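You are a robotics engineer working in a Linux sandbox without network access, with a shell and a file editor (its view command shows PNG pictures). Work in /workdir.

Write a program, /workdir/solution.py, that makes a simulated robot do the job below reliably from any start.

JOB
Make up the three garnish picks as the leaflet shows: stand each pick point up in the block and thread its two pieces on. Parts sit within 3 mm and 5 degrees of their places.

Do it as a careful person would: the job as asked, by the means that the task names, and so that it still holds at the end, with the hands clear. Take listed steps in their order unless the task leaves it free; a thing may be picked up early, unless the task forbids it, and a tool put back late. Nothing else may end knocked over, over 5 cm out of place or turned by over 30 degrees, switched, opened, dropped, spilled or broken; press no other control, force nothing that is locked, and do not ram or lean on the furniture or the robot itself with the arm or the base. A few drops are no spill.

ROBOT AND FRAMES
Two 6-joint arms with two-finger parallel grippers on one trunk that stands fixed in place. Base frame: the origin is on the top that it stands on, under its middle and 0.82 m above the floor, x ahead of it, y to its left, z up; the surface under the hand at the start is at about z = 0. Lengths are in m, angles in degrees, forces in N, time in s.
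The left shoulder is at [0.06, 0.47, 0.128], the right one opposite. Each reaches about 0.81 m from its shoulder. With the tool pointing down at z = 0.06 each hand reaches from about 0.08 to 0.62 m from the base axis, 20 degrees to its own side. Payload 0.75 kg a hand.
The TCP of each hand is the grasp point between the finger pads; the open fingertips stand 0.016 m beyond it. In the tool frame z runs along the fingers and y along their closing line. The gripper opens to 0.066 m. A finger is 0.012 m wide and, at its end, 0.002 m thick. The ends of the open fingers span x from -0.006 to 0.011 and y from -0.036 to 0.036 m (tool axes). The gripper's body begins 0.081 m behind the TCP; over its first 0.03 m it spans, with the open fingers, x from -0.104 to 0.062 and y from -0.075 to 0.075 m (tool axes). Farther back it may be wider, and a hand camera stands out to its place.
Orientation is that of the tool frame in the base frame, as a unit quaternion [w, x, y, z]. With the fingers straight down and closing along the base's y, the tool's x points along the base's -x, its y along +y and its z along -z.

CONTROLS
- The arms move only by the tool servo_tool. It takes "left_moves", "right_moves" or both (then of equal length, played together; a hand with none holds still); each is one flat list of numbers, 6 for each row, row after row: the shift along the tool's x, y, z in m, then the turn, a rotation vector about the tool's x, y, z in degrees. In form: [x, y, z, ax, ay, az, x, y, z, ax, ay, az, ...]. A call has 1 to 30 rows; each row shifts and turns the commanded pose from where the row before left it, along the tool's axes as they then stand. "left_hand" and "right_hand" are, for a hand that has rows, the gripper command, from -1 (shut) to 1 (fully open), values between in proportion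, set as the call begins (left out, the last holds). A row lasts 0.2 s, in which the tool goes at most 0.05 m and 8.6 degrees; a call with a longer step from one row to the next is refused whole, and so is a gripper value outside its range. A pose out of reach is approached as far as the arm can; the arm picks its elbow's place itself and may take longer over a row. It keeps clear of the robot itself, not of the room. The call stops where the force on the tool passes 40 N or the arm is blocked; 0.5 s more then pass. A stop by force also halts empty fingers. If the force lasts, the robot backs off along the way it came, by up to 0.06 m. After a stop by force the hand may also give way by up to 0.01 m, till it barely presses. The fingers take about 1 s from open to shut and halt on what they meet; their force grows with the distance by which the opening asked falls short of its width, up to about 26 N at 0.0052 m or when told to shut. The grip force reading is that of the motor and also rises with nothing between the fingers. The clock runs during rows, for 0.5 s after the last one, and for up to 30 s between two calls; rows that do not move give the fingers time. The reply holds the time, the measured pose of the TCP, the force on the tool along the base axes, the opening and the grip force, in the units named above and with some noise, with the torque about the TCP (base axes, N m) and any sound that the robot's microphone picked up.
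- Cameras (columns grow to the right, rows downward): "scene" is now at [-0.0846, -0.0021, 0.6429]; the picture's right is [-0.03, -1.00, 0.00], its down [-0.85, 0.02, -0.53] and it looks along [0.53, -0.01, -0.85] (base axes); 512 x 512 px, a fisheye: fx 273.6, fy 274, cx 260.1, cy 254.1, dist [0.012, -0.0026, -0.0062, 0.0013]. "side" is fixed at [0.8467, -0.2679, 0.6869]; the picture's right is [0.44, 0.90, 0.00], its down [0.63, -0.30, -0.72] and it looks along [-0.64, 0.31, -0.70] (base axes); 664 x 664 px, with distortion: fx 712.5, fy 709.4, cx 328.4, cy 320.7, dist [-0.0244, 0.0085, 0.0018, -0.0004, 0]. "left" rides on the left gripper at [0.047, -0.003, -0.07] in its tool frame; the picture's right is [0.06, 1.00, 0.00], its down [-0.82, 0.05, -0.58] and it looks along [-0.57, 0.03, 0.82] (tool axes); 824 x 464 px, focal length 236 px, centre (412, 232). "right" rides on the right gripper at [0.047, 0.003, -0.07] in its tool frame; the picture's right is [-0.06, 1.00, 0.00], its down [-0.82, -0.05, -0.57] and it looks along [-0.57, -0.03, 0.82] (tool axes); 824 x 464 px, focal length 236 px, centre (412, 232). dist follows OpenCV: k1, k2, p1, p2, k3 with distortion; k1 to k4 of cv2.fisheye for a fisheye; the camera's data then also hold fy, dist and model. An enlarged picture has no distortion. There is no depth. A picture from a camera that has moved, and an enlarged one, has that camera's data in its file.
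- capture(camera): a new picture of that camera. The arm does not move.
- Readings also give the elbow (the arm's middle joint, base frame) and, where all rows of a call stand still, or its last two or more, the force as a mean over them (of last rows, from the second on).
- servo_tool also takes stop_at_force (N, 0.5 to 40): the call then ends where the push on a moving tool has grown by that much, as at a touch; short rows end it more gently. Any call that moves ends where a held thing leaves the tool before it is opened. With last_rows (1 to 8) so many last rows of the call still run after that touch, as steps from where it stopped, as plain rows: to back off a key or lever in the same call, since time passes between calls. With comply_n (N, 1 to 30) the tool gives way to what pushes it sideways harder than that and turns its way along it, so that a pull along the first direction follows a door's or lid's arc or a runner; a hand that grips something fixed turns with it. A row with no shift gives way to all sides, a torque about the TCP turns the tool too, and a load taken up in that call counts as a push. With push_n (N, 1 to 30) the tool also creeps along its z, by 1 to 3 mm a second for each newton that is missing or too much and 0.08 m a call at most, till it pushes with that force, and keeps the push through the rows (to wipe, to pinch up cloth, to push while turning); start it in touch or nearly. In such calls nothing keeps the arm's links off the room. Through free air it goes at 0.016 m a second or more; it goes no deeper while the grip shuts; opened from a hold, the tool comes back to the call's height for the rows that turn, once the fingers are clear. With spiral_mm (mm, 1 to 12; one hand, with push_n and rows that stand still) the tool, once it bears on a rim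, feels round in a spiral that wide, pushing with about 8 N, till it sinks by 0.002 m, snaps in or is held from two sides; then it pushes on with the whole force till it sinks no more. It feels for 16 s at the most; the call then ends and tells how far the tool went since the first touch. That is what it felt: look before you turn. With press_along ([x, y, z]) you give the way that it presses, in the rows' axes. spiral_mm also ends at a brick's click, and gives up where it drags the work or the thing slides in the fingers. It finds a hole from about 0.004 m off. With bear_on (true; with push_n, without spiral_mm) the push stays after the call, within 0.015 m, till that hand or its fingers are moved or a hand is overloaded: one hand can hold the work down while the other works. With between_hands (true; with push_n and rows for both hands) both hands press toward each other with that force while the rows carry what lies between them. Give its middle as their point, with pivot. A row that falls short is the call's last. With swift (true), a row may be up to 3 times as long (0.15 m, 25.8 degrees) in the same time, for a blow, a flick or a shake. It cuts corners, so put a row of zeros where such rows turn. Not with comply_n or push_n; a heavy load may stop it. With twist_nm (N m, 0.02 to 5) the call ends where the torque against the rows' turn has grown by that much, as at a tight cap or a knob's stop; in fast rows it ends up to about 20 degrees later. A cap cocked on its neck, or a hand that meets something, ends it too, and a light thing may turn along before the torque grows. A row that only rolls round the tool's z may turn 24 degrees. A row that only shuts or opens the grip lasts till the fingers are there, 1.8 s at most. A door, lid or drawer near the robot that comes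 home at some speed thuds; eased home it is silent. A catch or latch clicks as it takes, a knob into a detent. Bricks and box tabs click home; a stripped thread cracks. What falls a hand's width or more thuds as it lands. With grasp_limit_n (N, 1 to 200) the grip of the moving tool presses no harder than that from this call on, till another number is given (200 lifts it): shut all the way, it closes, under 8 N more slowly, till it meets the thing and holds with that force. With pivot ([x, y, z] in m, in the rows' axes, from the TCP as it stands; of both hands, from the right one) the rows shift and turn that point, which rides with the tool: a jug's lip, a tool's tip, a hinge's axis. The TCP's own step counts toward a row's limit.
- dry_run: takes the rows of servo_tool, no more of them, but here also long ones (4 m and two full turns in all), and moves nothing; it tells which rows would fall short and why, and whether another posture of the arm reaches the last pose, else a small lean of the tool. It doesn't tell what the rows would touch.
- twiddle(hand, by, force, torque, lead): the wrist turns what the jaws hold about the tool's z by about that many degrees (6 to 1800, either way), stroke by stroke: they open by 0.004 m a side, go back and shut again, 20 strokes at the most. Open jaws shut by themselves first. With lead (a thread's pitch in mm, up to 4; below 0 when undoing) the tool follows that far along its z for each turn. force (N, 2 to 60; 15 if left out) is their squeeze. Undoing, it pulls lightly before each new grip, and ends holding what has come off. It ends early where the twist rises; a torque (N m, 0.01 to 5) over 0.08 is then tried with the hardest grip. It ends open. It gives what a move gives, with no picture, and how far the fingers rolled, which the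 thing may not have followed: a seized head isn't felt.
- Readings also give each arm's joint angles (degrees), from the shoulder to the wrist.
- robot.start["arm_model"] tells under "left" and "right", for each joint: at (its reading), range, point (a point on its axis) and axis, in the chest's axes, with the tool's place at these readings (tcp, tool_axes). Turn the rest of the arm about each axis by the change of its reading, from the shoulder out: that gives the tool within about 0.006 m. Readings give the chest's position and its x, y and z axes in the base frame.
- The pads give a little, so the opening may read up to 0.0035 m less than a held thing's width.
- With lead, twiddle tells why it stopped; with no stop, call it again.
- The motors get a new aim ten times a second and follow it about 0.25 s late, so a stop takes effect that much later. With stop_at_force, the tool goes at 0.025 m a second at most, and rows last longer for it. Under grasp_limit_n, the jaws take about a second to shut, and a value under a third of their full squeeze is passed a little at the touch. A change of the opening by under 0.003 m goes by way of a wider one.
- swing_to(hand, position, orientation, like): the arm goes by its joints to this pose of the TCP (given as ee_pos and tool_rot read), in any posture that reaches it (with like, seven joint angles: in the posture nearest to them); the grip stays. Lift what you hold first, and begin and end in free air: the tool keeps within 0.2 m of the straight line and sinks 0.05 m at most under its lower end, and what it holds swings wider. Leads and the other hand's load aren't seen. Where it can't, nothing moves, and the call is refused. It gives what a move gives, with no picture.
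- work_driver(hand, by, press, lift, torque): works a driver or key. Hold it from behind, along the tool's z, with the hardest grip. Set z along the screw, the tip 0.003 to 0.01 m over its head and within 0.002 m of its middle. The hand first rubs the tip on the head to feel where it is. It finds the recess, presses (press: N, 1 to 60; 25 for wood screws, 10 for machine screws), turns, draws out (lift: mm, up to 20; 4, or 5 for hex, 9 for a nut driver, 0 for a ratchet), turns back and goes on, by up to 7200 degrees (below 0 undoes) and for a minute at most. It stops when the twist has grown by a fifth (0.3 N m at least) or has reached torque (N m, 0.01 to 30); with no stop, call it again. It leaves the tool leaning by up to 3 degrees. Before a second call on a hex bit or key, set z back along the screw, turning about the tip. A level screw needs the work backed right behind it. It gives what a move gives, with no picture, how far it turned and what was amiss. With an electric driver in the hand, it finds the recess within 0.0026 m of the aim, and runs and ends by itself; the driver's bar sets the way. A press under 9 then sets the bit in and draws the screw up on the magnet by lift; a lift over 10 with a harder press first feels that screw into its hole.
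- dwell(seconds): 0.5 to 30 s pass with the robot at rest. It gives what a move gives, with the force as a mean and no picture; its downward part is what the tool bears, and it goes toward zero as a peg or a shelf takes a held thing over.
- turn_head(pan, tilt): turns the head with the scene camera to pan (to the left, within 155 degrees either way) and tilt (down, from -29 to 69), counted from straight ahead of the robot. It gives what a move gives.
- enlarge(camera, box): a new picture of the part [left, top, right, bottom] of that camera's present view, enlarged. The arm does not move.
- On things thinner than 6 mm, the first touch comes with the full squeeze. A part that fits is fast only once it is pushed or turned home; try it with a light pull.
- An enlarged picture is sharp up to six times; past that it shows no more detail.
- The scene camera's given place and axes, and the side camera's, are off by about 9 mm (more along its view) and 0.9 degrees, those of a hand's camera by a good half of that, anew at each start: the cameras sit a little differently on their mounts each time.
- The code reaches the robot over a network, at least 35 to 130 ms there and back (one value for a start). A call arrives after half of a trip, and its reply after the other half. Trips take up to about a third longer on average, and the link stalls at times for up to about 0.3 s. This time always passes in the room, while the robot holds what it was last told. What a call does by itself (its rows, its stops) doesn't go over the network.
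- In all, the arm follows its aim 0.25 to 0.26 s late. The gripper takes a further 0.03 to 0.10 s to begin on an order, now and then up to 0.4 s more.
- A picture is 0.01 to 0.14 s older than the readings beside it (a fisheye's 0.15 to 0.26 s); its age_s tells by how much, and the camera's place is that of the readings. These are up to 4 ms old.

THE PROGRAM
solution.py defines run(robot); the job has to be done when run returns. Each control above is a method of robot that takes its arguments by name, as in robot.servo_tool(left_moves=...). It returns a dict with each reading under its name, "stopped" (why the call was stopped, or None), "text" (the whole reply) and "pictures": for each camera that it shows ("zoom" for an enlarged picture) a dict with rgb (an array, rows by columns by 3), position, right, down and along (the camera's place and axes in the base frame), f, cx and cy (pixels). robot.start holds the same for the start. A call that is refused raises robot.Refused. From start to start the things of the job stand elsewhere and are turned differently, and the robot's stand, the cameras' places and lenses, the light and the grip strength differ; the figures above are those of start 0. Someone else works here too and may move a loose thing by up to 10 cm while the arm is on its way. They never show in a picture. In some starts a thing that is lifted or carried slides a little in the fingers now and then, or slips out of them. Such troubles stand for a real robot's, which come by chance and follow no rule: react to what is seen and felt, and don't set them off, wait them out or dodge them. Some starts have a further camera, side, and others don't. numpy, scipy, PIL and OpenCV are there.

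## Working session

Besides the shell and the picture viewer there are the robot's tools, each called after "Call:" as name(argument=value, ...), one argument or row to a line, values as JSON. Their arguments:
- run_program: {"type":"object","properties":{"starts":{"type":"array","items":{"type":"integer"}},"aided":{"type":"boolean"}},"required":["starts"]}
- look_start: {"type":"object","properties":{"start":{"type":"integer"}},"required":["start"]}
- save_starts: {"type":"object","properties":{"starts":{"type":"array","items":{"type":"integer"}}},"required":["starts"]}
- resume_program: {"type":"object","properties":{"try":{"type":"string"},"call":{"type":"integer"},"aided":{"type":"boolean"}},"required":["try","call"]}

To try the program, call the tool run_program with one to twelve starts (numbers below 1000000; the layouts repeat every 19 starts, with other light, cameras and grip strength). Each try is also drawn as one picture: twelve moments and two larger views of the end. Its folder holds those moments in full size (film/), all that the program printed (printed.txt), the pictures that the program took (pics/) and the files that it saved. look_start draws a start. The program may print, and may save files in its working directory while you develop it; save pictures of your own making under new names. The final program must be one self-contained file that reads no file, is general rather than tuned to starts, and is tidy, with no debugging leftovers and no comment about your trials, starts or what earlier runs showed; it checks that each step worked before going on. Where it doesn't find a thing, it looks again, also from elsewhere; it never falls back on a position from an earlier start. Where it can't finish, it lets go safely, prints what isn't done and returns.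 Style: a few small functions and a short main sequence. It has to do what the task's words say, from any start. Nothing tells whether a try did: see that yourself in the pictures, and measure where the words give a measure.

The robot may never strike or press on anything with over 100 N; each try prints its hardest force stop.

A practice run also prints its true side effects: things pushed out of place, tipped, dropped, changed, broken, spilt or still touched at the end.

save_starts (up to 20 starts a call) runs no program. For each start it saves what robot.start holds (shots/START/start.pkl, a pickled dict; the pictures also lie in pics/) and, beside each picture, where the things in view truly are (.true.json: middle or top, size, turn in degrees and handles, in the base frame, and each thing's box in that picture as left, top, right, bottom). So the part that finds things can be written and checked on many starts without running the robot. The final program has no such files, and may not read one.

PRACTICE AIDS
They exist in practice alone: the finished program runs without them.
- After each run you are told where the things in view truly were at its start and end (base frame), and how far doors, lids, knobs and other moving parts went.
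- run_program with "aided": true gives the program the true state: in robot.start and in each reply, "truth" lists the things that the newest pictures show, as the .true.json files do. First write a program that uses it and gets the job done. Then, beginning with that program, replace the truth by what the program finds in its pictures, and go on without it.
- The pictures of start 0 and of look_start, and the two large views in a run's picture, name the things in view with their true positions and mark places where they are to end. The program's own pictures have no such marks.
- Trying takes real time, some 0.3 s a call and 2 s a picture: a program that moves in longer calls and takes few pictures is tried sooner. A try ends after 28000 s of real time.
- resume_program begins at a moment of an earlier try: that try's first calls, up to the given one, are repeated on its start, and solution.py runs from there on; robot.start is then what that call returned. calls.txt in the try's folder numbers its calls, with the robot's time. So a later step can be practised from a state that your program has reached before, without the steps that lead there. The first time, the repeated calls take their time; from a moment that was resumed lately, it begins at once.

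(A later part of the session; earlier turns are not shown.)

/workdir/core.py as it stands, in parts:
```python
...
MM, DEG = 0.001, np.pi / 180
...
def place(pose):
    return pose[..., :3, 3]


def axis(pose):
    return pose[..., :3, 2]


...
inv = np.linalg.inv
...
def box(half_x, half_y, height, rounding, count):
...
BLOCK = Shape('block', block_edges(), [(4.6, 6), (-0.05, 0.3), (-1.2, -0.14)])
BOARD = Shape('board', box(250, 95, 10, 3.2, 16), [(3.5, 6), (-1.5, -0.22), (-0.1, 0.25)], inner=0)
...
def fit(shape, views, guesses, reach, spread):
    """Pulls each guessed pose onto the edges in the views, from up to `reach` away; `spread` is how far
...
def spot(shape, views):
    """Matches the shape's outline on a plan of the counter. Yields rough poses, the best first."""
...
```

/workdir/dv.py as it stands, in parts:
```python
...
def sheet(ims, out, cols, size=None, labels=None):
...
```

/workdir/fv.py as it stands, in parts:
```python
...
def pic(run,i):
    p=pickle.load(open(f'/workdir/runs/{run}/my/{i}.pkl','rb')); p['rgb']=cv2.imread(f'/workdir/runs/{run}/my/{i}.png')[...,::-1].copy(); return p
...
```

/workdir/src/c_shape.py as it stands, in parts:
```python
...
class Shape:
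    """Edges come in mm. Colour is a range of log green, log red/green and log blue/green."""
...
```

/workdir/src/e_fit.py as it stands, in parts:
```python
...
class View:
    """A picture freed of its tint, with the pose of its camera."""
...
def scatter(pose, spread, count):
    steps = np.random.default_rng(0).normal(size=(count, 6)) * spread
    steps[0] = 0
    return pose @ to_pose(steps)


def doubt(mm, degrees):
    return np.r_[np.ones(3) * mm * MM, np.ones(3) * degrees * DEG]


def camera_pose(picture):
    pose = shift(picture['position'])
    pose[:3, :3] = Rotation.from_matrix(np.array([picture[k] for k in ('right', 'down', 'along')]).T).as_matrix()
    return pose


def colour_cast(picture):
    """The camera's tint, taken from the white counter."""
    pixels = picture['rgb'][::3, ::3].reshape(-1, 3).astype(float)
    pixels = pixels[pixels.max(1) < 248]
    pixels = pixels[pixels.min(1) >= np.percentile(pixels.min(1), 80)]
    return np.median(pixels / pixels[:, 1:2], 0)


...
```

```bash
cd /workdir && cat src/e_fit.py src/f_spot.py src/g_arm.py
```

```text
# ---- Vision ----

class View:
    """A picture freed of its tint, with the pose of its camera."""

    def __init__(self, picture, pose, cast):
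        rgb = cv2.GaussianBlur((picture['rgb'] / cast).astype(np.float32), (0, 0), 0.7) + 10
        self.image = np.dstack([rgb, np.ones_like(rgb[..., 0])])
        self.pose, self.focal, self.centre = pose, picture['f'], np.array([picture['cx'], picture['cy']]) - 0.5

    def project(self, points, pose=np.eye(4)):
        local = apply(inv(self.pose) @ pose, points)
        return local[..., :2] / np.maximum(local[..., 2:], MM) * self.focal + self.centre

    def sample(self, pixels):
        """The colours at these pixels, and whether each is in sight."""
        grid = pixels.reshape(len(pixels), -1, 2).astype(np.float32)
        values = cv2.remap(self.image, grid, None, cv2.INTER_LINEAR, borderValue=(250, 250, 250, 0))
        values = values.reshape(pixels.shape[:-1] + (4,))
        return values[..., :3], values[..., 3] > 0.99

    def hide(self, corners, pose):
        """Rules out what lies behind a convex body."""
        mask = np.ones(self.image.shape[:2], np.uint8)
        cv2.fillConvexPoly(mask, cv2.convexHull(self.project(corners, pose).round().astype(np.int32)), 0)
        self.image[..., 3] *= mask


def find_edges(shape, poses, view, reach):
    """Searches across the outline. Gives how each point moves with the pose, its offset to the
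    likeliest edge, that edge's strength, the length it stands for, and the search step."""
    points, normals, lengths, inner = shape.outline(place(inv(poses) @ view.pose))
    pixels = view.project(points, poses)
    way = (view.project(points + 0.1 * MM * normals, poses) - pixels) / (0.1 * MM)
    step = np.maximum(reach / 5, 0.8 / (norm(way) + 1))
    line = np.float32(pixels[:, :, None] + (way * step[..., None])[:, :, None] * np.arange(-7, 8)[:, None])
    colours, seen = view.sample(line)
    jump = norm(colours[:, :, 2:] - colours[:, :, :-2])
    before, here, after = jump[..., :-2], jump[..., 1:-1], jump[..., 2:]
    contrast = norm(np.log(colours[:, :, 3:-1] / colours[:, :, 1:-3])) ** 2
    inset = np.float32(way * (2 * step).clip(*shape.inset)[..., None])[:, :, None]
    inside, outside = (shape.likeness(view.sample(line[:, :, 2:-2] + side * inset)[0]) for side in (-1, 1))
    strength = inside * np.where(inner[..., None], 0.8, 1 - 0.5 * outside) * contrast / (contrast + shape.contrast ** 2)
    strength *= (here >= before) & (here >= after) & seen[..., :-4] & seen[..., 4:]
    where = np.arange(-5, 6) + np.clip((after - before) / (np.abs(4 * here - 2 * (before + after)) + 1e-6), -0.5, 0.5)
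    best = np.argmax(strength / (1 + (where / 5) ** 2), -1)[..., None]
    where, strength = (np.take_along_axis(values, best, -1)[..., 0] for values in (where, strength))
    slopes = np.concatenate([normals, np.cross(points, normals)], -1)
    return slopes, where * step, strength, lengths * seen[..., 5:10].all(-1), step


def fit(shape, views, guesses, reach, spread):
    """Pulls each guessed pose onto the edges in the views, from up to `reach` away; `spread` is how far
    a guess may be off in its six freedoms. Gives the best pose and the share of its outline that was found."""
    poses, stiffness = guesses, 1 / np.asarray(spread) ** 2
    reach = reach * 0.5 ** (np.arange(len(poses)) % 3)[:, None]
    views = [view for view in views if view.sample(view.project(shape.points, poses[:1]))[1].any()] or views[:1]
    for stage, span in enumerate(np.r_[1, 0.75 ** np.arange(8), 0, 0]):
        found = zip(*(find_edges(shape, poses, view, span * reach) for view in views))
        slopes, offsets, strength, lengths, steps = (np.concatenate(part, 1) for part in found)
        moved, misses = to_step(inv(guesses) @ poses), offsets
        for width in (6, 2.5, 1.2):
            weights = strength * np.sqrt(lengths / MM) / (1 + (misses / steps / width) ** 2) ** 2 / steps ** 2
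            weighted = np.swapaxes(slopes * weights[..., None], 1, 2)
            change = np.linalg.solve(weighted @ slopes + np.diag(stiffness),
                                     weighted @ offsets[..., None] - (stiffness * moved)[..., None])
            misses = offsets - (slopes @ change)[..., 0]
        poses = poses @ to_pose(change[..., 0])
        support = (lengths * strength / (1 + (misses / steps) ** 4)).sum(1)
        share = support / (lengths.sum(1) + 5 * MM)
        keep = np.argsort(0.2 * lengths.sum(1) - support)[:max(6, len(poses) // (2 if stage > 1 else 1))]
        poses, guesses, reach, share = poses[keep], guesses[keep], reach[keep], share[keep]
    return poses[0], share[0]


def scatter(pose, spread, count):
    steps = np.random.default_rng(0).normal(size=(count, 6)) * spread
    steps[0] = 0
    return pose @ to_pose(steps)


def doubt(mm, degrees):
    return np.r_[np.ones(3) * mm * MM, np.ones(3) * degrees * DEG]


def camera_pose(picture):
    pose = shift(picture['position'])
    pose[:3, :3] = Rotation.from_matrix(np.array([picture[k] for k in ('right', 'down', 'along')]).T).as_matrix()
    return pose


def colour_cast(picture):
    """The camera's tint, taken from the white counter."""
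    pixels = picture['rgb'][::3, ::3].reshape(-1, 3).astype(float)
    pixels = pixels[pixels.max(1) < 248]
    pixels = pixels[pixels.min(1) >= np.percentile(pixels.min(1), 80)]
    return np.median(pixels / pixels[:, 1:2], 0)


def all_axes(count=120):
    """Turns that spread z evenly over the upper half of the sphere."""
    index = np.arange(count)
    return turn(Z, index * 137.5 * DEG) @ turn(Y, np.arccos(1 - index / (count - 1)))


CELL = 2 * MM
COUNTER = np.stack(np.meshgrid(np.arange(0, 0.74, CELL), np.arange(-0.8, 0.55, CELL), 0, indexing='ij'), -1)[:, :, 0]
LYING = turn(Y, 90 * DEG) @ shift(-PICK_LENGTH / 2 * Z)
# Height at which a thing is sought, how far inside and outside its outline to probe (mm), turns tried, least match.
SEARCH = {BOARD: (5, 8, 8, 90, 0.3), BLOCK: (42, 1.5, 3, 90, 0.15), LEAFLET: (40, 8, 8, 90, 0.25),
          GLASS: (92, 1, 4, 1, 0.22), PICK: (14, 1.5, 4, 90, 0.25),
          **dict.fromkeys([GREEN, BLACK, CHERRY, ONION], (17, 5, 7, 1, 0.35))}


def spot(shape, views):
    """Matches the shape's outline on a plan of the counter. Yields rough poses, the best first."""
    height, inside, outside = np.array(SEARCH[shape][:3]) * MM
    turns, least = SEARCH[shape][3:]
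    posture = LYING if shape is PICK else np.eye(4)
    samples = [view.sample(view.project(COUNTER + height * Z)) for view in views]
    plan = sum(shape.likeness(colours) * seen for colours, seen in samples) / np.maximum(sum(s[1] for s in samples), 1)
    plan = cv2.GaussianBlur(plan.astype(np.float32), (0, 0), 0.7)
    points, normals, lengths, inner = (part[0] for part in shape.outline(apply(inv(posture), 100 * Z[None])))
    probes = np.r_[points - inside * normals, points + outside * normals]
    weights = np.r_[lengths * ~inner, -lengths * ~inner] / (lengths * ~inner).sum()
    poses = turn(Z, np.arange(turns) * 2 * np.pi / turns) @ posture
    best, which = np.zeros_like(plan), np.zeros(plan.shape, int)
    for index, cells in enumerate(np.round(apply(poses, probes)[..., :2] / CELL).astype(int)):
        kernel = np.zeros(2 * np.abs(cells).max(0) + 1, np.float32)
        np.add.at(kernel, tuple((cells + np.abs(cells).max(0)).T), weights)
        match = cv2.filter2D(plan, -1, kernel, borderType=cv2.BORDER_REPLICATE)
        which[match > best], best = index, np.maximum(best, match)
    while best.max() > least:
        cell = np.unravel_index(best.argmax(), best.shape)
        yield shift(COUNTER[cell] + height * Z) @ poses[which[cell]]
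        cv2.circle(best, (int(cell[1]), int(cell[0])), 8, 0, -1)


# ---- The arms ----

class Setback(Exception):
    """A step did not work and has to be tried afresh."""


def snap(robot, camera, box=None):
    if box is None:
        return robot.capture(camera=camera)['pictures'][camera]
    return robot.enlarge(camera=camera, box=box)['pictures']['zoom']


def box_around(pixels, picture, most):
    """The part of a picture that holds these pixels, to be enlarged `most` times at most."""
    size = np.array(picture['rgb'].shape[1::-1])
    low, high = np.clip(pixels.min(0), 0, size), np.clip(pixels.max(0), 0, size)
    half = size / 2 * np.clip(((high - low) / size).max(), 1 / most, 1)
    middle = np.clip((low + high) / 2, half, size - half)
    return np.r_[middle - half, middle + half].round().astype(int).tolist()


class Arm:
    """One arm with its camera. Poses are true ones: the errors of the readings are measured and taken out."""

    def __init__(self, robot, side):
        self.robot, self.side, self.lens = robot, side, robot.start['pictures'][side]
        self.base = self.shoulder = shift([0.06, 0.47 if side == 'left' else -0.47, 0.128])
        self.offsets, self.cast, self.grip = np.zeros(6), np.ones(3), 1.0
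        self.read(robot.start)
        self.mount = self.listed_mount = inv(self.pose) @ camera_pose(self.lens)
        self.aim, self.lags = self.joints, []

    def read(self, reply):
        listed = shift(reply[self.side + '_ee_pos'])
        listed[:3, :3] = Rotation.from_quat(np.roll(reply[self.side + '_tool_rot'], -1)).as_matrix()
        self.joints, self.opening = inverse(inv(self.shoulder) @ listed), reply[self.side + '_grip_width']

    @property
    def pose(self):
        return self.pose_at(self.joints)

    def pose_at(self, joints):
        return self.base @ forward(joints + self.offsets)

    def joints_for(self, pose):
        return inverse(inv(self.base) @ pose) - self.offsets

    def leeway(self, pose):
        """How far the joints stay from their ends at this pose; below zero it is out of reach."""
        joints = self.joints_for(pose)
        return np.minimum(joints - JOINT_RANGE[0], JOINT_RANGE[1] - joints).min(-1)

    def send(self, aims, **options):
        """Leads the motors' aim through these joint angles, one row each."""
        for first in range(0, len(aims), 30):
            part = np.vstack([self.aim, aims[first:first + 30]])
            rows = to_step(inv(forward(part[:-1])) @ forward(part[1:])) / np.repeat([1, DEG], 3)
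            reply = self.robot.servo_tool(**{self.side + '_moves': rows.ravel().tolist()}, **options)
            self.read(reply)
            self.aim = self.joints + self.lag(self.joints, 0) if reply['stopped'] else part[-1]
            if reply['stopped']:
                raise Setback(f"the {self.side} arm was stopped: {reply['stopped']}")

    def loads(self, joints, way):
        """For each joint: one, the lever of the hand's weight, and the way it turns."""
        heights = (forward(joints + np.vstack([np.zeros(6), 1e-4 * np.eye(6)])) @ shift(-0.12 * Z))[:, 2, 3]
        return np.c_[np.ones(6), (heights[1:] - heights[0]) / 1e-4 / 0.2, way * np.ones(6)]

    def lag(self, joints, way):
        """How far the joints rest behind their aim from sag and friction, learnt from the moves so far."""
        matrix, vector = np.tile(0.02 * np.eye(3), (6, 1, 1)), np.zeros((6, 3))
        for age, (loads, lag, valid) in enumerate(reversed(self.lags)):
            weighted = loads * (valid * 0.95 ** age)[:, None]
            matrix, vector = matrix + weighted[..., None] * loads[:, None], vector + weighted * lag[:, None]
        return dot(np.linalg.solve(matrix, vector[..., None])[..., 0], self.loads(joints, way))

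    def follow(self, path, pace=1.0):
        """Runs along a finely divided path of joint angles through free air."""
        steps = to_step(inv(forward(path[:-1])) @ forward(path[1:]))
        effort = np.max([norm(steps[:, :3]) / 0.03, norm(steps[:, 3:]) / (6 * DEG),
                         np.abs(np.diff(path, axis=0)).max(1) / (7 * DEG)], 0) / pace + 1e-9
        marks = np.linspace(0, 1, int(1.25 * effort.sum()) + 3)
        marks = (marks - 0.04 * np.sin(2 * np.pi * marks)) * effort.sum()
        rows = np.array([np.interp(marks, np.r_[0, effort.cumsum()], joint) for joint in path.T]).T
        last = rows[-1] - rows[max(0, len(rows) - 5)]
        way = np.tanh(last / (0.15 * DEG))
        blend = np.minimum(np.arange(len(rows)) / 2, 1)[:, None]
        aims = rows + (1 - blend) * (self.aim - rows[0]) + blend * self.lag(rows[-1], way)
        self.send(np.vstack([aims[1:], [aims[-1]] * 4]))
        self.lags.append((self.loads(rows[-1], way), self.aim - self.joints, np.abs(last) > 1.5 * DEG))

    def swing_to(self, joints):
        self.follow(np.linspace(self.joints, joints, 40))

    def glide(self, pose, pace=0.4):
        """Goes straight to a pose."""
        step = to_step(inv(self.pose) @ pose)
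        self.follow(self.joints_for(self.pose @ to_pose(np.linspace(0 * step, step, 20))), pace)

    def open_to(self, width, **options):
        self.send([self.aim] * 7, **{self.side + '_hand': float(np.clip(width / 0.033 - 1, -1, 1))}, **options)

    def look(self, points=None, most=4):
        """A view from the hand, enlarged around the given points, with the fingers ruled out."""
        box = None
        if points is not None:
            box = box_around(View(self.lens, self.pose @ self.mount, self.cast).project(points), self.lens, most)
        picture = snap(self.robot, self.side, box)
        self.joints = inverse(inv(self.shoulder) @ camera_pose(picture) @ inv(self.listed_mount))
        view = View(picture, self.pose @ self.mount, self.cast)
        for corners in finger_corners(FINGER, self.opening - 0.6 * MM) + finger_corners(KNUCKLE, self.opening):
            view.hide(corners, self.pose)
        return view

    def find_mount(self):
        """Measures the camera's tint, and where it sits on the hand from how it sees the fingers."""
        picture = snap(self.robot, self.side)
        self.cast = colour_cast(picture)
        pose, share = fit(fingers(self.opening), [View(picture, self.listed_mount, self.cast)],
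                          scatter(np.eye(4), doubt(6, 0), 100), 5 * MM, doubt(10, 0.3))
        if share < 0.45:
            raise Setback(f'the {self.side} camera does not make out its fingers')
        self.mount = inv(pose) @ self.listed_mount

    def calibrate(self, sightings, block):
        """Fits the base's place and the joints' zeros to sightings of the block. Gives each one's misfit."""
        joints, seen = map(np.array, zip(*sightings))
        scale = np.r_[doubt(8, 0.8), np.ones(6) * 2 * DEG]

        def misfit(values):
            self.base, self.offsets = self.shoulder @ to_pose((values * scale)[:6]), (values * scale)[6:]
            errors = to_step(inv(block) @ self.pose_at(joints) @ self.mount @ seen) / doubt(0.4, 0.25)
            return np.r_[errors.ravel(), values]
        return norm(misfit(least_squares(misfit, np.zeros(12), loss='soft_l1').x)[:-12].reshape(-1, 6))
```

```bash
cd /workdir && cat src/h_table.py src/i_plan.py; cat solution.py dev.py
```

```text
# ---- What stands where ----

RECIPE = [[PICK, GREEN, BLACK], [PICK, CHERRY, CHERRY], [PICK, ONION, GREEN]]
DRINKS = ['Martini', 'Manhattan', 'Gibson']
CUBE = np.array([[x, y, z] for x in (-1, 1) for y in (-1, 1) for z in (-1, 1)])
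Thing = namedtuple('Thing', 'shape pose')
Solid = namedtuple('Solid', 'pose half rounding')


def solid(pose, middle, half, rounding=0):
    return Solid(pose @ shift(np.array(middle) * MM), np.array(half) * MM, rounding * MM)


def solids_of(thing):
    if thing.shape is PICK:
        return [solid(thing.pose, 13 * Z, [5, 5, 12], 1), solid(thing.pose, 65 * Z, 40 * Z, 1.5)]
    return [Solid(thing.pose, max(thing.shape.half - thing.shape.radius, 0) * Z, thing.shape.radius + 0.5 * MM)]


def distance(body, points):
    beyond = np.abs((points - place(body.pose)) @ body.pose[:3, :3]) - body.half
    return norm(np.maximum(beyond, 0)) + np.minimum(beyond.max(-1), 0) - body.rounding


def surroundings(thing, margin):
    """Corners of the room that a thing takes up, with a margin."""
    return np.vstack([apply(part.pose, CUBE * (part.half + part.rounding + margin)) for part in solids_of(thing)])


def heading(direction):
    return np.arctan2(direction[1], direction[0])


def seat(socket, level):
    """Where a part belongs, in the block's frame."""
    halves = [piece.half for piece in RECIPE[socket][1:level + 1]]
    return shift(SOCKETS[socket] + ((HANDLE + 2 * sum(halves) - halves[-1] if level else 0) - SOCKET_DEPTH) * Z)


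class Table:
    """The things on the counter as the head camera sees them."""

    def __init__(self, robot):
        robot.turn_head(pan=-10, tilt=60)
        robot.dwell(seconds=1)
        self.robot, self.lens = robot, snap(robot, 'scene')
        self.eye, self.cast = camera_pose(self.lens), colour_cast(self.lens)
        self.known, self.loose, self.done = {}, [], [0, 0, 0]
        board = self.find(BOARD, self.overview())
        level = shift(place(self.eye)) @ swing(axis(board), Z) @ shift(-place(self.eye))
        self.eye, self.known = shift(-place(level @ board) * Z) @ level @ self.eye, {}

    @property
    def block(self):
        return self.known[BLOCK]

    def look(self, points, most=6):
        local = apply(inv(self.eye), points)
        pixels = unit(local[:, :2]) * angle(local, Z)[:, None] * self.lens['f'] + [self.lens['cx'], self.lens['cy']]
        return View(snap(self.robot, 'scene', box_around(pixels, self.lens, most)), self.eye, self.cast)

    def overview(self):
        return [self.look(np.array([[x, y, 0]]), 3.6) for x in (0.19, 0.4) for y in (-0.44, -0.12, 0.18)]

    def find(self, shape, views):
        """The pose of the board or the block: where it was, or else wherever it shows."""
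        for guess in chain([self.known[shape]] if shape in self.known else [], islice(spot(shape, views), 3)):
            pose, share = fit(shape, views, scatter(guess, doubt(3, 1), 36), (SEARCH[shape][1] + 3) * MM, doubt(20, 5))
            if share > 0.6:
                return pose
        raise Setback(f'the {shape.name} is not to be seen')

    def survey(self, more_views=()):
        views = self.overview()
        self.known[BOARD] = self.find(BOARD, views)
        self.known[BLOCK] = self.find(BLOCK, views)
        self.known[BLOCK] = self.find(BLOCK, [self.look(apply(self.block, CUBE * [0.11, 0.04, 0]))])
        for shape in {LEAFLET, GLASS} - set(self.known):
            self.known.update((shape, pose) for pose in islice(spot(shape, views), 1))
        wanted = [shape for row, done in zip(RECIPE, self.done) for shape in row[done:]]
        self.loose = [thing for shape in dict.fromkeys(wanted)
                      for thing in islice(self.seek(shape, more_views or views), wanted.count(shape))]

    def seek(self, shape, views):
        """Yields the loose things of this shape."""
        found = []
        for guess in islice(spot(shape, views), 25):
            guesses = scatter(guess, doubt(2, 1.5), 16) if shape is PICK else guess @ all_axes(24)
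            pose, share = fit(shape, views, guesses, 4 * MM, doubt(10, 3 if shape is PICK else 20))
            thing = self.rested(Thing(shape, pose), place(views[0].pose))
            taken = self.fixtures() + [part for other in found + self.placed() for part in solids_of(other)]
            if share > 0.4 and all(distance(body, place(solids_of(thing)[0].pose)) > 2 * MM for body in taken):
                found.append(thing)
                yield thing

    def floor(self, point):
        """The height of the board or the counter under a point."""
        return BOARD_HEIGHT * (distance(solid(self.known[BOARD], 0 * Z, [250, 95, 500]), point) < 0)

    def rested(self, thing, eye):
        """The thing moved along the line of sight until it lies on the board or the counter."""
        shape, pose = thing
        if shape is PICK:
            pose = shift(place(pose @ inv(LYING))) @ turn(Z, heading(axis(pose))) @ LYING
        middle = place(solids_of(Thing(shape, pose))[0].pose)
        rise = 6 * MM if shape is PICK else shape.radius + (shape.half - shape.radius) * pose[2, 2] ** 2
        on_board, on_counter = ((middle - eye) * (z + rise - middle[2]) / (middle - eye)[2] for z in (BOARD_HEIGHT, 0))
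        return Thing(shape, shift(on_board if self.floor(middle + on_board) else on_counter) @ pose)

    def placed(self):
        return [Thing(RECIPE[socket][level], self.block @ seat(socket, level))
                for socket in range(3) for level in range(self.done[socket])]

    def fixtures(self):
        world = np.eye(4)
        bodies = [solid(world, -500 * Z, [2000, 2000, 500]), solid(world, 300 * Z, 300 * Z, 45),
                  solid(world, [60, 470, 0], 100 * Z, 70), solid(world, [60, -470, 0], 100 * Z, 70),
                  solid(self.known[BOARD], 5 * Z, [247, 92, 2], 3), solid(self.block, -18 * Z, [110, 40, 18])]
        if LEAFLET in self.known:
            sheet = self.known[LEAFLET] @ turn(Z, np.pi * (self.known[LEAFLET][0, 1] < 0))
            bodies.append(solid(sheet @ turn(X, 55 * DEG), [0, 110, -50], [220, 175, 50]))
        if GLASS in self.known:
            bodies.append(solid(self.known[GLASS], -50 * Z, [20, 20, 30], 25))
        return bodies

    def obstacles(self, but=None):
        things = [thing for thing in self.loose + self.placed() if thing is not but]
        return self.fixtures() + [part for thing in things for part in solids_of(thing)]


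# ---- Planning ----

# The hand as balls (x, y, z and radius in mm, tool frame): one finger from its pad outward, and the rest.
FINGER_BALLS = np.array([[-1, 1, 14.5, 1.3], [6.5, 1, 14.5, 1.3], [-3, 2.8, 8, 2.3], [7, 2.8, 8, 2.3], [-4, 5, 0, 4],
                         [7, 5, 0, 4], [-6, 8.5, -12, 6.5], [7, 8.5, -12, 6.5], [-9, 14, -28, 10], [8, 14, -28, 10],
                         [-13, 21, -50, 15], [13, 21, -50, 15], [-13, 23, -70, 16], [13, 23, -70, 16]])
BODY_BALLS = np.array([[x, y, -94, 15] for x in (-12, 12) for y in (-62, -38, -13, 13, 38, 62)]
                      + [[x, y, z, r] for x, z, r in ((-92, -108, 15), (-98, -125, 18), (-65, -125, 22)) for y in (-16, 16)]
                      + [[50, 0, -73, 14], [35, 0, -85, 13], [0, 0, -130, 40], [0, 0, -165, 40], [0, 0, -200, 40]])
FINGERTIP, PAD = np.array([[2.75, 0, 15.7], [2.5, 0, 9.5]]) * MM
PICK_GRIP, HOVER = 21 * MM, 45 * MM
Move = namedtuple('Move', 'cost arm thing grasp socket')


def hand_at(point, azimuth, tilt, held=PAD):
    """A tool pose with `held` at the point and the fingers leaning toward the azimuth."""
    return shift(point) @ turn(Z, azimuth) @ turn(Y, np.pi - tilt) @ shift(-held)


def width_of(shape):
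    return 12 * MM if shape is PICK else 2 * shape.radius


def crowding(poses, opening, obstacles, room=4 * MM, load=None):
    """A cost for each tool pose: none with room to spare, one where the hand touches something."""
    sides = [np.c_[side, FINGER_BALLS[:, 3] * MM] for side in finger_corners(FINGER_BALLS[:, :3], opening)]
    carried = [np.c_[surroundings(load, 0), np.zeros(len(surroundings(load, 0)))]] if load else []
    balls = np.vstack([BODY_BALLS * MM] + sides + carried)
    centres = apply(poses, balls[:, :3])
    gaps = [((distance(body, centres) - balls[:, 3]) / (room + 0.7 * balls[:, 3])).min(-1) for body in obstacles]
    return (np.maximum(1 - np.array(gaps), 0) ** 3).sum(0)


def awkwardness(arm, poses, rise, opening, obstacles):
    """A cost for coming down by `rise` to each tool pose; over two it cannot be done."""
    way = shift(np.linspace(0, 1, 4)[:, None, None] * rise) @ poses
    leeway = arm.leeway(way).min(0)
    cost = np.where(leeway > 0, np.maximum(1 - leeway / (20 * DEG), 0) ** 2, 50 - leeway)
    cost[leeway > 0] += crowding(way[:, leeway > 0], opening, obstacles).max(0)
    return cost


def grasps(thing):
    """The tool poses that take hold of a thing, grouped by their tilt."""
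    azimuth = heading(axis(thing.pose))
    if thing.shape is PICK:
        point = place(thing.pose @ shift(PICK_GRIP * Z)) + 0.5 * MM * Z
        return [hand_at(point, np.array([azimuth + np.pi * (tilt > 0)]), tilt * DEG, FINGERTIP) for tilt in PICK_TILTS]
    azimuths = azimuth + np.arange(0, 360, 15) * DEG
    azimuths = azimuths[np.abs(np.sin(azimuths - azimuth)) * norm(axis(thing.pose)[:2]) < 0.12]
    return [hand_at(place(thing.pose), azimuths, tilt * DEG) for tilt in range(-50, 51, 10)]


PICK_TILTS = (-45, -40)


def goals(table, socket):
    """The poses in which the socket's next part may be let go, and the way down to them."""
    level, up = table.done[socket], axis(table.block)
    if level == 0:
        return table.block @ seat(socket, 0) @ shift(5 * MM * Z) @ turn(Z, np.arange(4) * np.pi / 2), 40 * MM * up
    spins = turn(Z, np.arange(0, 360, 15) * DEG)
    goal = seat(socket, level) @ shift(15 * MM * Z)
    rise = PICK_LENGTH - SOCKET_DEPTH + 35 * MM - goal[2, 3]
    return table.block @ goal @ np.concatenate([spins, spins @ turn(X, np.pi)]), rise * up


def best_goal(arm, load, targets, rise, obstacles):
    """The least cost of bringing a load (a thing in the tool frame) to one of the targets, and that target."""
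    poses = targets @ inv(load.pose)
    costs = awkwardness(arm, poses, rise, width_of(load.shape) + 8 * MM, obstacles)
    costs += 0.3 * (poses[:, 2, 0] + 0.3) ** 2 + 50 * (poses[:, 2, 2] > 0)
    return costs.min(), targets[costs.argmin()]


def best_move(arms, thing, targets, rise, obstacles, socket=None):
    """The arm and grasp that best bring a thing to one of the targets."""
    moves = []
    for arm, poses in product(arms, grasps(thing)):
        costs = awkwardness(arm, poses, HOVER * Z, width_of(thing.shape) + 12 * MM, obstacles)
        costs += 0.02 * norm(arm.joints_for(poses)[:, [3, 5]])
        for index in np.argsort(costs)[:2]:
            load = Thing(thing.shape, inv(poses[index]) @ thing.pose)
            onward = best_goal(arm, load, targets, rise, obstacles)[0] if costs[index] < 50 else 0
            moves.append(Move(costs[index] + onward, arm, thing, poses[index], socket))
    return min(moves, key=lambda move: move.cost)


def travel(arm, table, joints, load=None):
    """Swings the arm to these joint angles in an arc just high enough to clear everything."""
    along, obstacles = np.linspace(0, 1, 60)[:, None], table.obstacles()
    line = arm.joints + (joints - arm.joints) * (1 - np.cos(np.pi * along)) / 2
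    arcs = np.array([[0, -lift, fold, 0, 0, 0] for lift in (0, 4, 8, 14, 22, 32) for fold in (0, -15, 15)]) * DEG
    paths = line + np.sin(np.pi * along) * arcs[:, None]
    costs = crowding(arm.pose_at(paths), arm.opening, obstacles, 30 * MM, load).mean(1) + 0.05 * norm(arcs)
    costs += 10 * np.abs(paths - paths.clip(*JOINT_RANGE)).mean(1).max(1)
    arm.follow(paths[costs.argmin()])


def outlooks(arm, table, point):
    """Joint angles from which the hand's camera has a clear view of a point, the steepest first."""
    azimuth, tilt, lean, away = np.array(list(product(range(0, 360, 20), (-30, 0, 20, 40), (-25, 0, 25), (0.11, 0.19)))).T
    poses = hand_at(point, azimuth * DEG, tilt * DEG, 0 * Z) @ turn(X, lean * DEG) @ shift(-0.01 * X - away[:, None] * Z)
    poses = poses[arm.leeway(poses) > 3 * DEG]
    poses = poses[crowding(poses, arm.opening, table.obstacles(), 50 * MM) < 0.01]
    return arm.joints_for(poses[np.argsort(poses[:, 2, 2] + 0.02 * np.abs(arm.joints_for(poses)[:, 5]))])


def learn_arm(arm, table):
    """Calibrates an arm by looking at the block from postures that differ as much as can be."""
    options = outlooks(arm, table, place(table.block))
    tour, sightings = [options[0]], []
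    while len(tour) < 9:
        tour.append(options[norm((options[:, None] - tour) * [2, 2, 1.5, 1, 1.5, 0.4]).min(1).argmax()])
    while tour:
        travel(arm, table, tour.pop(0))
        view = arm.look(apply(table.block, CUBE * [0.11, 0.045, 0]))
        with suppress(Setback):
            sightings.append((arm.joints, inv(view.pose) @ table.find(BLOCK, [view])))
            misfits = arm.calibrate(sightings, table.block)
        tour.sort(key=lambda joints: np.abs(joints - arm.joints).max())
    travel(arm, table, PARKED)
    if len(sightings) < 6 or np.sort(misfits)[-2] > 8:
        raise Setback(f'the {arm.side} arm could not be calibrated')
import sys; sys.path.insert(0,'/workdir')
import dev, core; from dev import P,st,d,truth
dev.install()
from core import *
import pickle,time
dev.after(Arm,'calibrate',lambda r,a,*k: P('cal',r,d(a.shoulder,a.base),a.offsets/DEG))
def run(robot):
    robot=dev.Robot(robot)
    arms=[Arm(robot,h) for h in ('left','right')]
    for a in arms: a.swing_to(PARKED); a.find_mount()
    table=Table(robot); table.survey()
    P('block',place(table.block)*1e3,axis(table.block)/DEG,truth('block'))
    for t in table.loose: P(t.shape.name,place(t.pose)*1e3,angle(axis(t.pose),Z)/DEG,truth(t.shape.name,place(t.pose)))
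    tr=st.truth
    try:
        for a in arms: learn_arm(a,table)
    finally:
        strip=lambda o:{k:v for k,v in vars(o).items() if k!='robot'}
        t=strip(table); t['known']={k.name:v for k,v in table.known.items()}; t['loose']=[(x.shape.name,x.pose) for x in table.loose]
        pickle.dump(([strip(a) for a in arms],t,tr,st.n),open('state.pkl','wb')); P('cpu',time.process_time())
"""dev instrumentation: logs fits, pictures, truth"""
import os
os.environ.setdefault('OPENBLAS_NUM_THREADS','1')
import core, pickle, time, sys, traceback, numpy as np, cv2
cv2.setNumThreads(1)
np.set_printoptions(precision=2, suppress=True, linewidth=250)
class S: pass
st = S(); st.n = 0; st.clock = 0; st.truth = {}; st.f = None; st.pic = 0; st.last = None
def P(*a):
    if st.f is None: st.f = open('log.txt', 'w')
    print('[%d %.0f]' % (st.n, st.clock), *a, file=st.f, flush=True)
class Robot:
    def __init__(s, r): s.r = r; s.start = r.start; s.Refused = r.Refused; os.makedirs('my', exist_ok=True)
    def __getattr__(s, name):
        def call(**k):
            r = getattr(s.r, name)(**k); st.n += 1; st.clock = r.get('clock', st.clock)
            if 'truth' in r: st.truth = r['truth']
            if 'left_ee_pos' in r or 'right_ee_pos' in r: st.last = r
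            if r.get('stopped'): P('STOPPED', name, r['stopped'])
            for key in r:
                if 'sound' in key or 'hear' in key: P('SOUND', key, r[key])
            for p in (r.get('pictures') or {}).values():
                p['id'] = st.n; cv2.imwrite('my/%d.png' % st.n, p['rgb'][..., ::-1], [cv2.IMWRITE_PNG_COMPRESSION, 1])
                pickle.dump({k: v for k, v in p.items() if k != 'rgb'}, open('my/%d.pkl' % st.n, 'wb'))
            return r
        return call
def d(a, b): return core.to_step(core.inv(a) @ b) / core.doubt(1, 1)
def truth(name, near=None):
    t = [t for t in st.truth if name in t['name'] and not (name == 'pick' and 'block' in t['name'])]
    if near is not None: t = sorted(t, key=lambda t: np.linalg.norm(t['centre'] - near))[:1]
    return [(x['centre'], x.get('yaw'), x.get('tilt')) for x in t]
def install(quiet=('seek',)):
    vi, vh, ft = core.View.__init__, core.View.hide, core.fit; out = open('fits.pkl', 'wb'); cnt = [0]
    def init(s, p, pose, cast): vi(s, p, pose, cast); s.meta = (p.get('id'), pose, cast, [])
    def hide(s, c, pose): vh(s, c, pose); s.meta[3].append((c, pose))
    def fit(shape, views, guesses, *a, **k):
        r = ft(shape, views, guesses, *a, **k); fr = sys._getframe(1); who = fr.f_code.co_name + '<' + fr.f_back.f_code.co_name
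        pickle.dump((shape.name, who, [v.meta for v in views], guesses, a, k, r), out); out.flush()
        if not any(q in who for q in quiet): P('  fit#%d' % cnt[0], who, shape.name, '%.2f' % r[1], d(guesses[0], r[0]))
        cnt[0] += 1
        return r
    core.View.__init__, core.View.hide, core.fit = init, hide, fit
    si = core.Setback.__init__
    def sinit(s, *a): si(s, *a); P('SETBACK', *a)
    core.Setback.__init__ = sinit
def after(obj, name, f):
    g = getattr(obj, name)
    def w(*a, **k):
        r = g(*a, **k); f(r, *a, **k); return r
    setattr(obj, name, w)
```

```bash
cd /workdir && cat bench1.py fv.py dv.py dimfit.py; ls runs shots
```

```text
from fv import *
def tview():
    for s in (3,6,17,21):
        V=pickle.load(open(f'runs/006_start{s}/views.pkl','rb')); yield s,[V['tile%d'%i] for i in range(6)],V['scene'],V['truth']
    for r in sorted(glob.glob('runs/01[1-9]_start*')):
        r=r[5:]
        try: tr=pickle.load(open(f'runs/{r}/state.pkl','rb'))[2]
        except Exception: continue
        yield r,[pic(r,i) for i in range(14,20)],pic(r,7),tr
ims=[];lab=[]
for s,tiles,sc,tr in tview():
    c=colour_cast(sc); vs=[View(p,camera_pose(sc),c) for p in tiles]; t=Table.__new__(Table); t.known={}; t0=time.time()
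    B=t.find(BOARD,vs); K=t.find(BLOCK,vs); print(s,c,'block over board %.1f'%(place(inv(B)@K)[2]*1e3),axis(inv(B)@K)[:2]/DEG,'%.1fs'%(time.time()-t0))
    for sh,n in ((PICK,3),(GREEN,2),(BLACK,1),(CHERRY,2),(ONION,1)):
        o=[]
        for g in islice(spot(sh,vs),n+3):
            pose,q=fit(sh,vs,scatter(g,doubt(2,1.5),16) if sh is PICK else g@all_axes(24),4*MM,doubt(10,3 if sh is PICK else 20))
            mid=place(pose@shift(.052*Z*(sh is PICK))); ok=any(norm(mid-x['centre'])<.035 for x in tr if sh.name in x['name'] and 'block' not in x['name'])
            o.append('%.2f%s'%(q,'*' if ok else 'L' if mid[0]>.46 else ''))
            if ok and sh in(BLACK,ONION):
                k=np.argmin([norm(v.project(mid[None])[0]-256) for v in vs]); ims.append(draw(tiles[k]['rgb'],vs[k],sh,pose,120)); lab.append('%.2f'%q)
        print('  ',sh.name,*o,end=';')
    print()
sheet(ims,'v/m.png',12,labels=lab)
"""fv.py RUN [-r] [-sSIZE] fit#...  (RUN:fit also): draw fits; -r refit with current core"""
from dv import *
import core; from core import *
SH={s.name:s for s in vars(core).values() if isinstance(s,Shape)}
def fits(run):
    f=open(f'/workdir/runs/{run}/fits.pkl','rb'); o=[]
    while True:
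        try: o.append(pickle.load(f))
        except Exception: return o
def pic(run,i):
    p=pickle.load(open(f'/workdir/runs/{run}/my/{i}.pkl','rb')); p['rgb']=cv2.imread(f'/workdir/runs/{run}/my/{i}.png')[...,::-1].copy(); return p
def view(run,m):
    p=pic(run,m[0]); v=View(p,m[1],m[2]); v.rgb=p['rgb']
    for c in m[3]: v.hide(*c)
    return v
if __name__=='__main__':
    ims=[];lab=[];size=400;re=False;full=False
    for a in sys.argv[1:]:
        if a=='-r': re=True; continue
        if a=='-f': full=True; continue
        if a[:2]=='-s': size=int(a[2:]); continue
        if 'start' in a: run=a; F=fits(run); continue
        name,who,metas,g,ar,k,r=F[int(a)]; vs=[view(run,m) for m in metas]; sh=SH[name]
        if re: r2=fit(sh,vs,g,*ar,**k); print(a,r[1],r2[1],to_step(inv(r[0])@r2[0])/doubt(1,1)); r=r2
        for v in vs:
            if v.sample(v.project(sh.points,r[0])[None])[1].mean()<.25 and len(vs)>3: continue
            im=draw(v.rgb,v,sh,r[0],None if full else size)
            if full: im=cv2.resize(im,None,fx=size/im.shape[1],fy=size/im.shape[1],interpolation=cv2.INTER_AREA)
            ims.append(im); lab.append('%s#%s %s %.2f'%(run[9:],a,who.split('<')[-1],r[1]))
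    sheet(ims,'v/m.png',min(len(ims),1650//size),labels=lab)
# dev helpers
import pickle, json, glob, sys, time, numpy as np, cv2
from PIL import Image
np.set_printoptions(precision=2, suppress=True, linewidth=220)
def loadpic(path):
    path = path[:-4] if path.endswith('.png') else path
    d = json.load(open(path + '.json')); d['rgb'] = np.array(Image.open(path + '.png').convert('RGB')); return d
def sheet(ims, out, cols, size=None, labels=None):
    if size: ims = [cv2.resize(i, size, interpolation=cv2.INTER_AREA) for i in ims]
    h = max(i.shape[0] for i in ims); w = max(i.shape[1] for i in ims)
    W = np.zeros((h * ((len(ims) + cols - 1) // cols), w * cols, 3), np.uint8)
    for k, i in enumerate(ims):
        i = np.ascontiguousarray(i if i.ndim == 3 else np.dstack([i] * 3)).astype(np.uint8)
        if labels: cv2.putText(i, str(labels[k]), (2, 11), 0, .4, (255, 0, 255), 1)
        W[k // cols * h:, k % cols * w:][:i.shape[0], :i.shape[1]] = i
    Image.fromarray(W).save(out)
def draw(rgb, view, shape, pose, crop=None, col=(255, 0, 255)):
    im = np.ascontiguousarray(rgb).copy()
    p, n, l, _ = shape.outline((np.linalg.inv(pose) @ view.pose)[None, :3, 3])[:4]
    uv = view.project(p[0], pose)[l[0] > 0]; k = 1; o = np.zeros(2)
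    if crop:
        c = (uv.max(0) + uv.min(0)) / 2; r = (uv.max(0) - uv.min(0)).max() * .72 + 3; k = crop / (2 * r); o = c - r
        im = cv2.warpAffine(im, np.array([[k, 0, -k * o[0]], [0, k, -k * o[1]]]), (crop, crop), flags=cv2.INTER_CUBIC)
    for u in np.clip((uv - o) * k, -1e4, 1e4): cv2.circle(im, (int(u[0] * 16), int(u[1] * 16)), 12, col, -1, cv2.LINE_AA, 4)
    return im
def dimfit(make,x,groups,sig=3,reach=(1.5,1,.7,.5,.3,.3,.2)):
    """groups: list of [pose,[(view,arg)]]"""
    x=np.array(x,float); x0=x.copy()
    for r in reach:
        A=[];b=[];back=[]
        for g in groups:
            T=g[0]; JJ=[];GG=[];oo=[]
            for v,arg in g[1]:
                sh=make(x,arg); J,o,st,l,step=[a[0] for a in find_edges(sh,T[None],v,r*MM)]; eye=place(inv(T)@v.pose)[None]; p,n=sh.outline(eye)[:2]
                G=np.array([dot(make(x+.01*e,arg).outline(eye)[0]-p,n)[0]/.01 for e in np.eye(len(x))]).T; w=np.sqrt(st*(l>0)/(1+(o/step/3)**2)**2)/step*3
                JJ.append(J*w[:,None]); GG.append(G*w[:,None]); oo.append(o*w)
            J,G,o=np.vstack(JJ+[np.diag(1/g[2])]),np.vstack(GG+[np.zeros((6,len(x)))]),np.concatenate(oo+[np.zeros(6)]); Ji=np.linalg.pinv(J)
            A.append(G-J@(Ji@G)); b.append(o-J@(Ji@o)); back.append((Ji,G,o))
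        A=np.vstack(A+[np.eye(len(x))/sig]); b=np.concatenate(b+[(x0-x)/sig]); dx=np.linalg.lstsq(A,b)[0]; x=x+dx
        for g,(Ji,G,o) in zip(groups,back): g[0]=g[0]@to_pose(Ji@(o-G@dx))
        print(x,'%.2f'%b.std())
    return x
runs:
002_start4
003_start4
004_start0
004_start7
005_start0
006_start17
006_start21
006_start3
006_start6
007_start3
008_start3
009_start3
010_start0
010_start3
011_start0
011_start1
011_start12
011_start2

shots:
0
1
10
11
12
13
14
15
16
17
18
19
2
3
4
5
6
7
8
9
```

View /workdir/start0/pics/000_side.png

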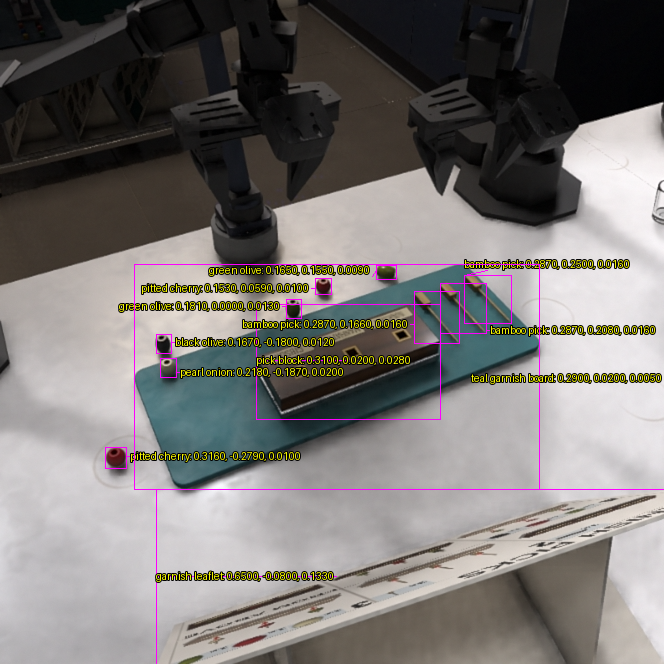

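```bash
cd /workdir && cat > t9.py <<'E'
from fv import *
from dimfit import *
import dimfit as D
for k in dir(core):
    if not k.startswith('_'): setattr(D,k,getattr(core,k))
def tview():
    for s in (3,6,17,21):
        V=pickle.load(open(f'runs/006_start{s}/views.pkl','rb')); yield s,[V['tile%d'%i] for i in range(6)],V['scene'],V['truth']
    for r in sorted(glob.glob('runs/011_start*')):
        r=r[5:]
        tr=pickle.load(open(f'runs/{r}/state.pkl','rb'))[2]
        yield r,[pic(r,i) for i in range(14,20)],pic(r,7),tr
ims=[]
for s,tiles,sc,tr in tview():
    if s in ('011_start12',6): ims+= [t['rgb'] for t in (tiles[5],tiles[4],tiles[3],tiles[2],tiles[1],tiles[0])]
sheet(ims[6:],'v/m.png',3)
E
python t9.py
```

```text
(no output)
```

View /workdir/v/m.png

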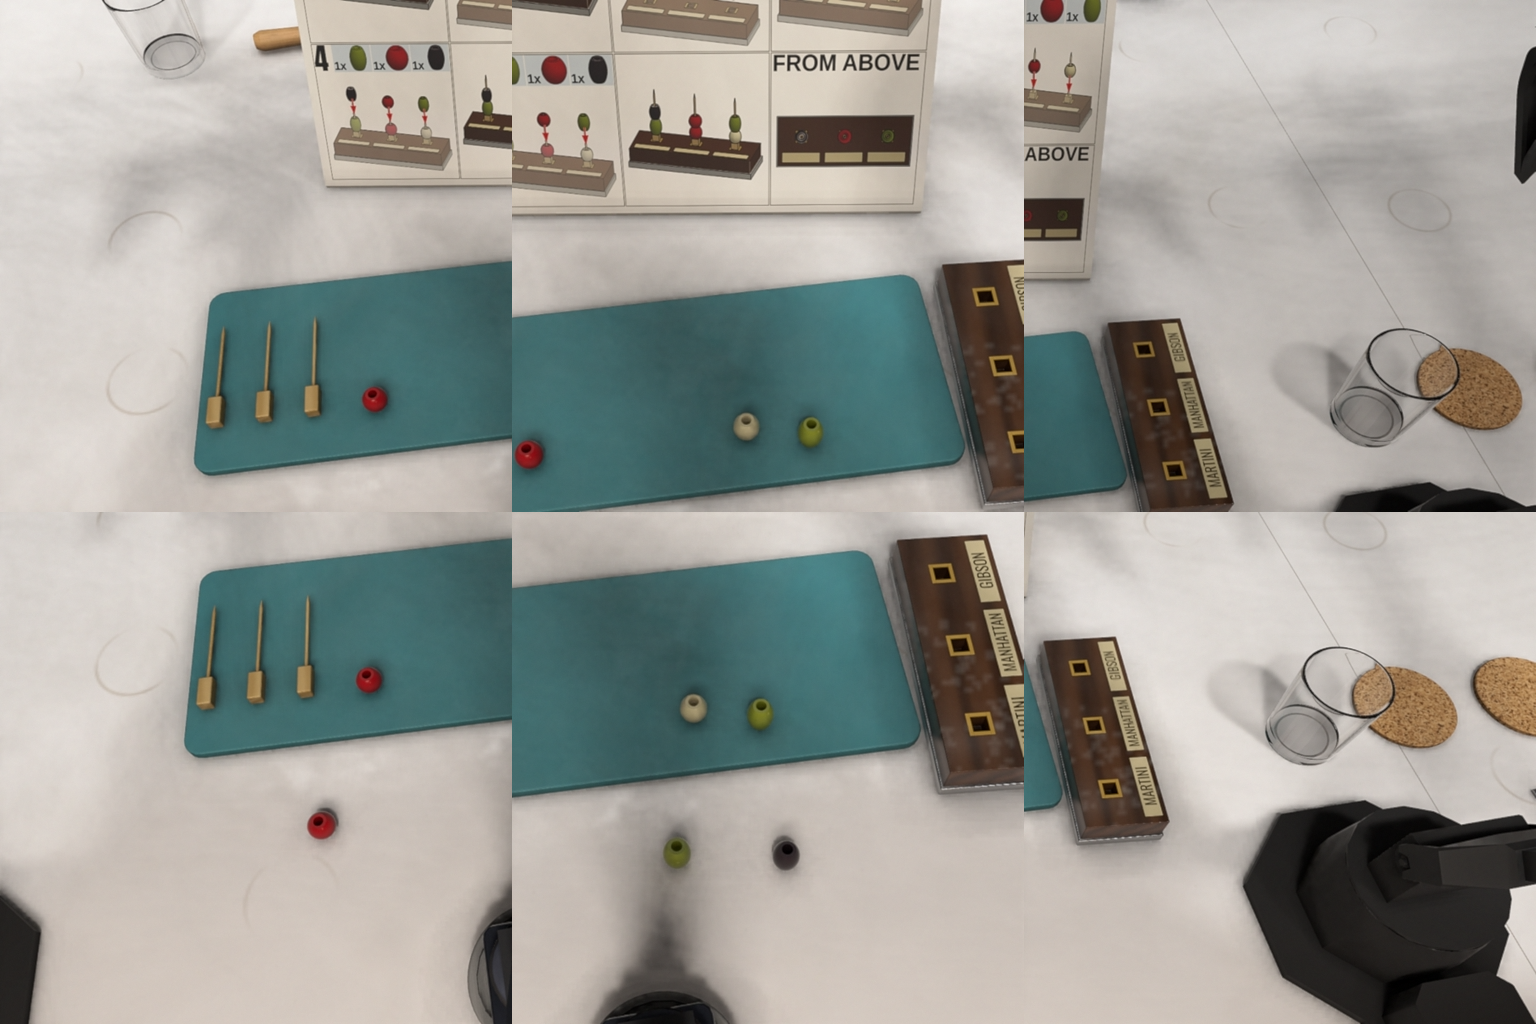

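```bash
cd /workdir && cat > t9.py <<'E'
from fv import *
def tview():
    for s in (3,6,17,21):
        V=pickle.load(open(f'runs/006_start{s}/views.pkl','rb')); yield s,[V['tile%d'%i] for i in range(6)],V['scene'],V['truth']
    for r in sorted(glob.glob('runs/011_start*')):
        r=r[5:]
        tr=pickle.load(open(f'runs/{r}/state.pkl','rb'))[2]
        yield r,[pic(r,i) for i in range(14,20)],pic(r,7),tr
if __name__=='__main__':
  for s,tiles,sc,tr in tview():
    c=colour_cast(sc); vs=[View(p,camera_pose(sc),c) for p in tiles]
    K,q=fit(BLOCK,vs,scatter(next(spot(BLOCK,vs)),doubt(np.array([3,3,8]),1),36),4.5*MM,doubt(20,5))
    tb=[x for x in tr if 'block' in x['name']][0]; tB=[x for x in tr if 'board' in x['name']][0]
    print(s,'%.2f'%q,'true',(np.array(tb['centre'])-tB['centre'])*1e3,tb.get('tilt'))
    for r in (3.2,2,1,0.01):
        BO=Shape('board', box(250, 95, 10, r, 16), [(3.5, 6), (-1.5, -0.22), (-0.1, 0.25)], inner=0)
        B,q=fit(BO,vs,scatter(next(spot(BOARD,vs)),doubt(np.array([3,3,8]),1),36),11*MM,doubt(20,5))
        print('   ',r,'%.2f'%q,'%.1f'%(place(inv(B)@K)[2]*1e3),axis(inv(B)@K)[:2]/DEG,(place(K)-place(B))*1e3,axis(B)[:2]/DEG,'%.1f'%(B[2,3]*1e3))
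E
python t9.py
```

```text
Traceback (most recent call last):
  File "/workdir/t9.py", line 13, in <module>
    tb=[x for x in tr if 'block' in x['name']][0]; tB=[x for x in tr if 'board' in x['name']][0]
                                                      ~~~~~~~~~~~~~~~~~~~~~~~~~~~~~~~~~~~~~~~^^^
IndexError: list index out of range
```

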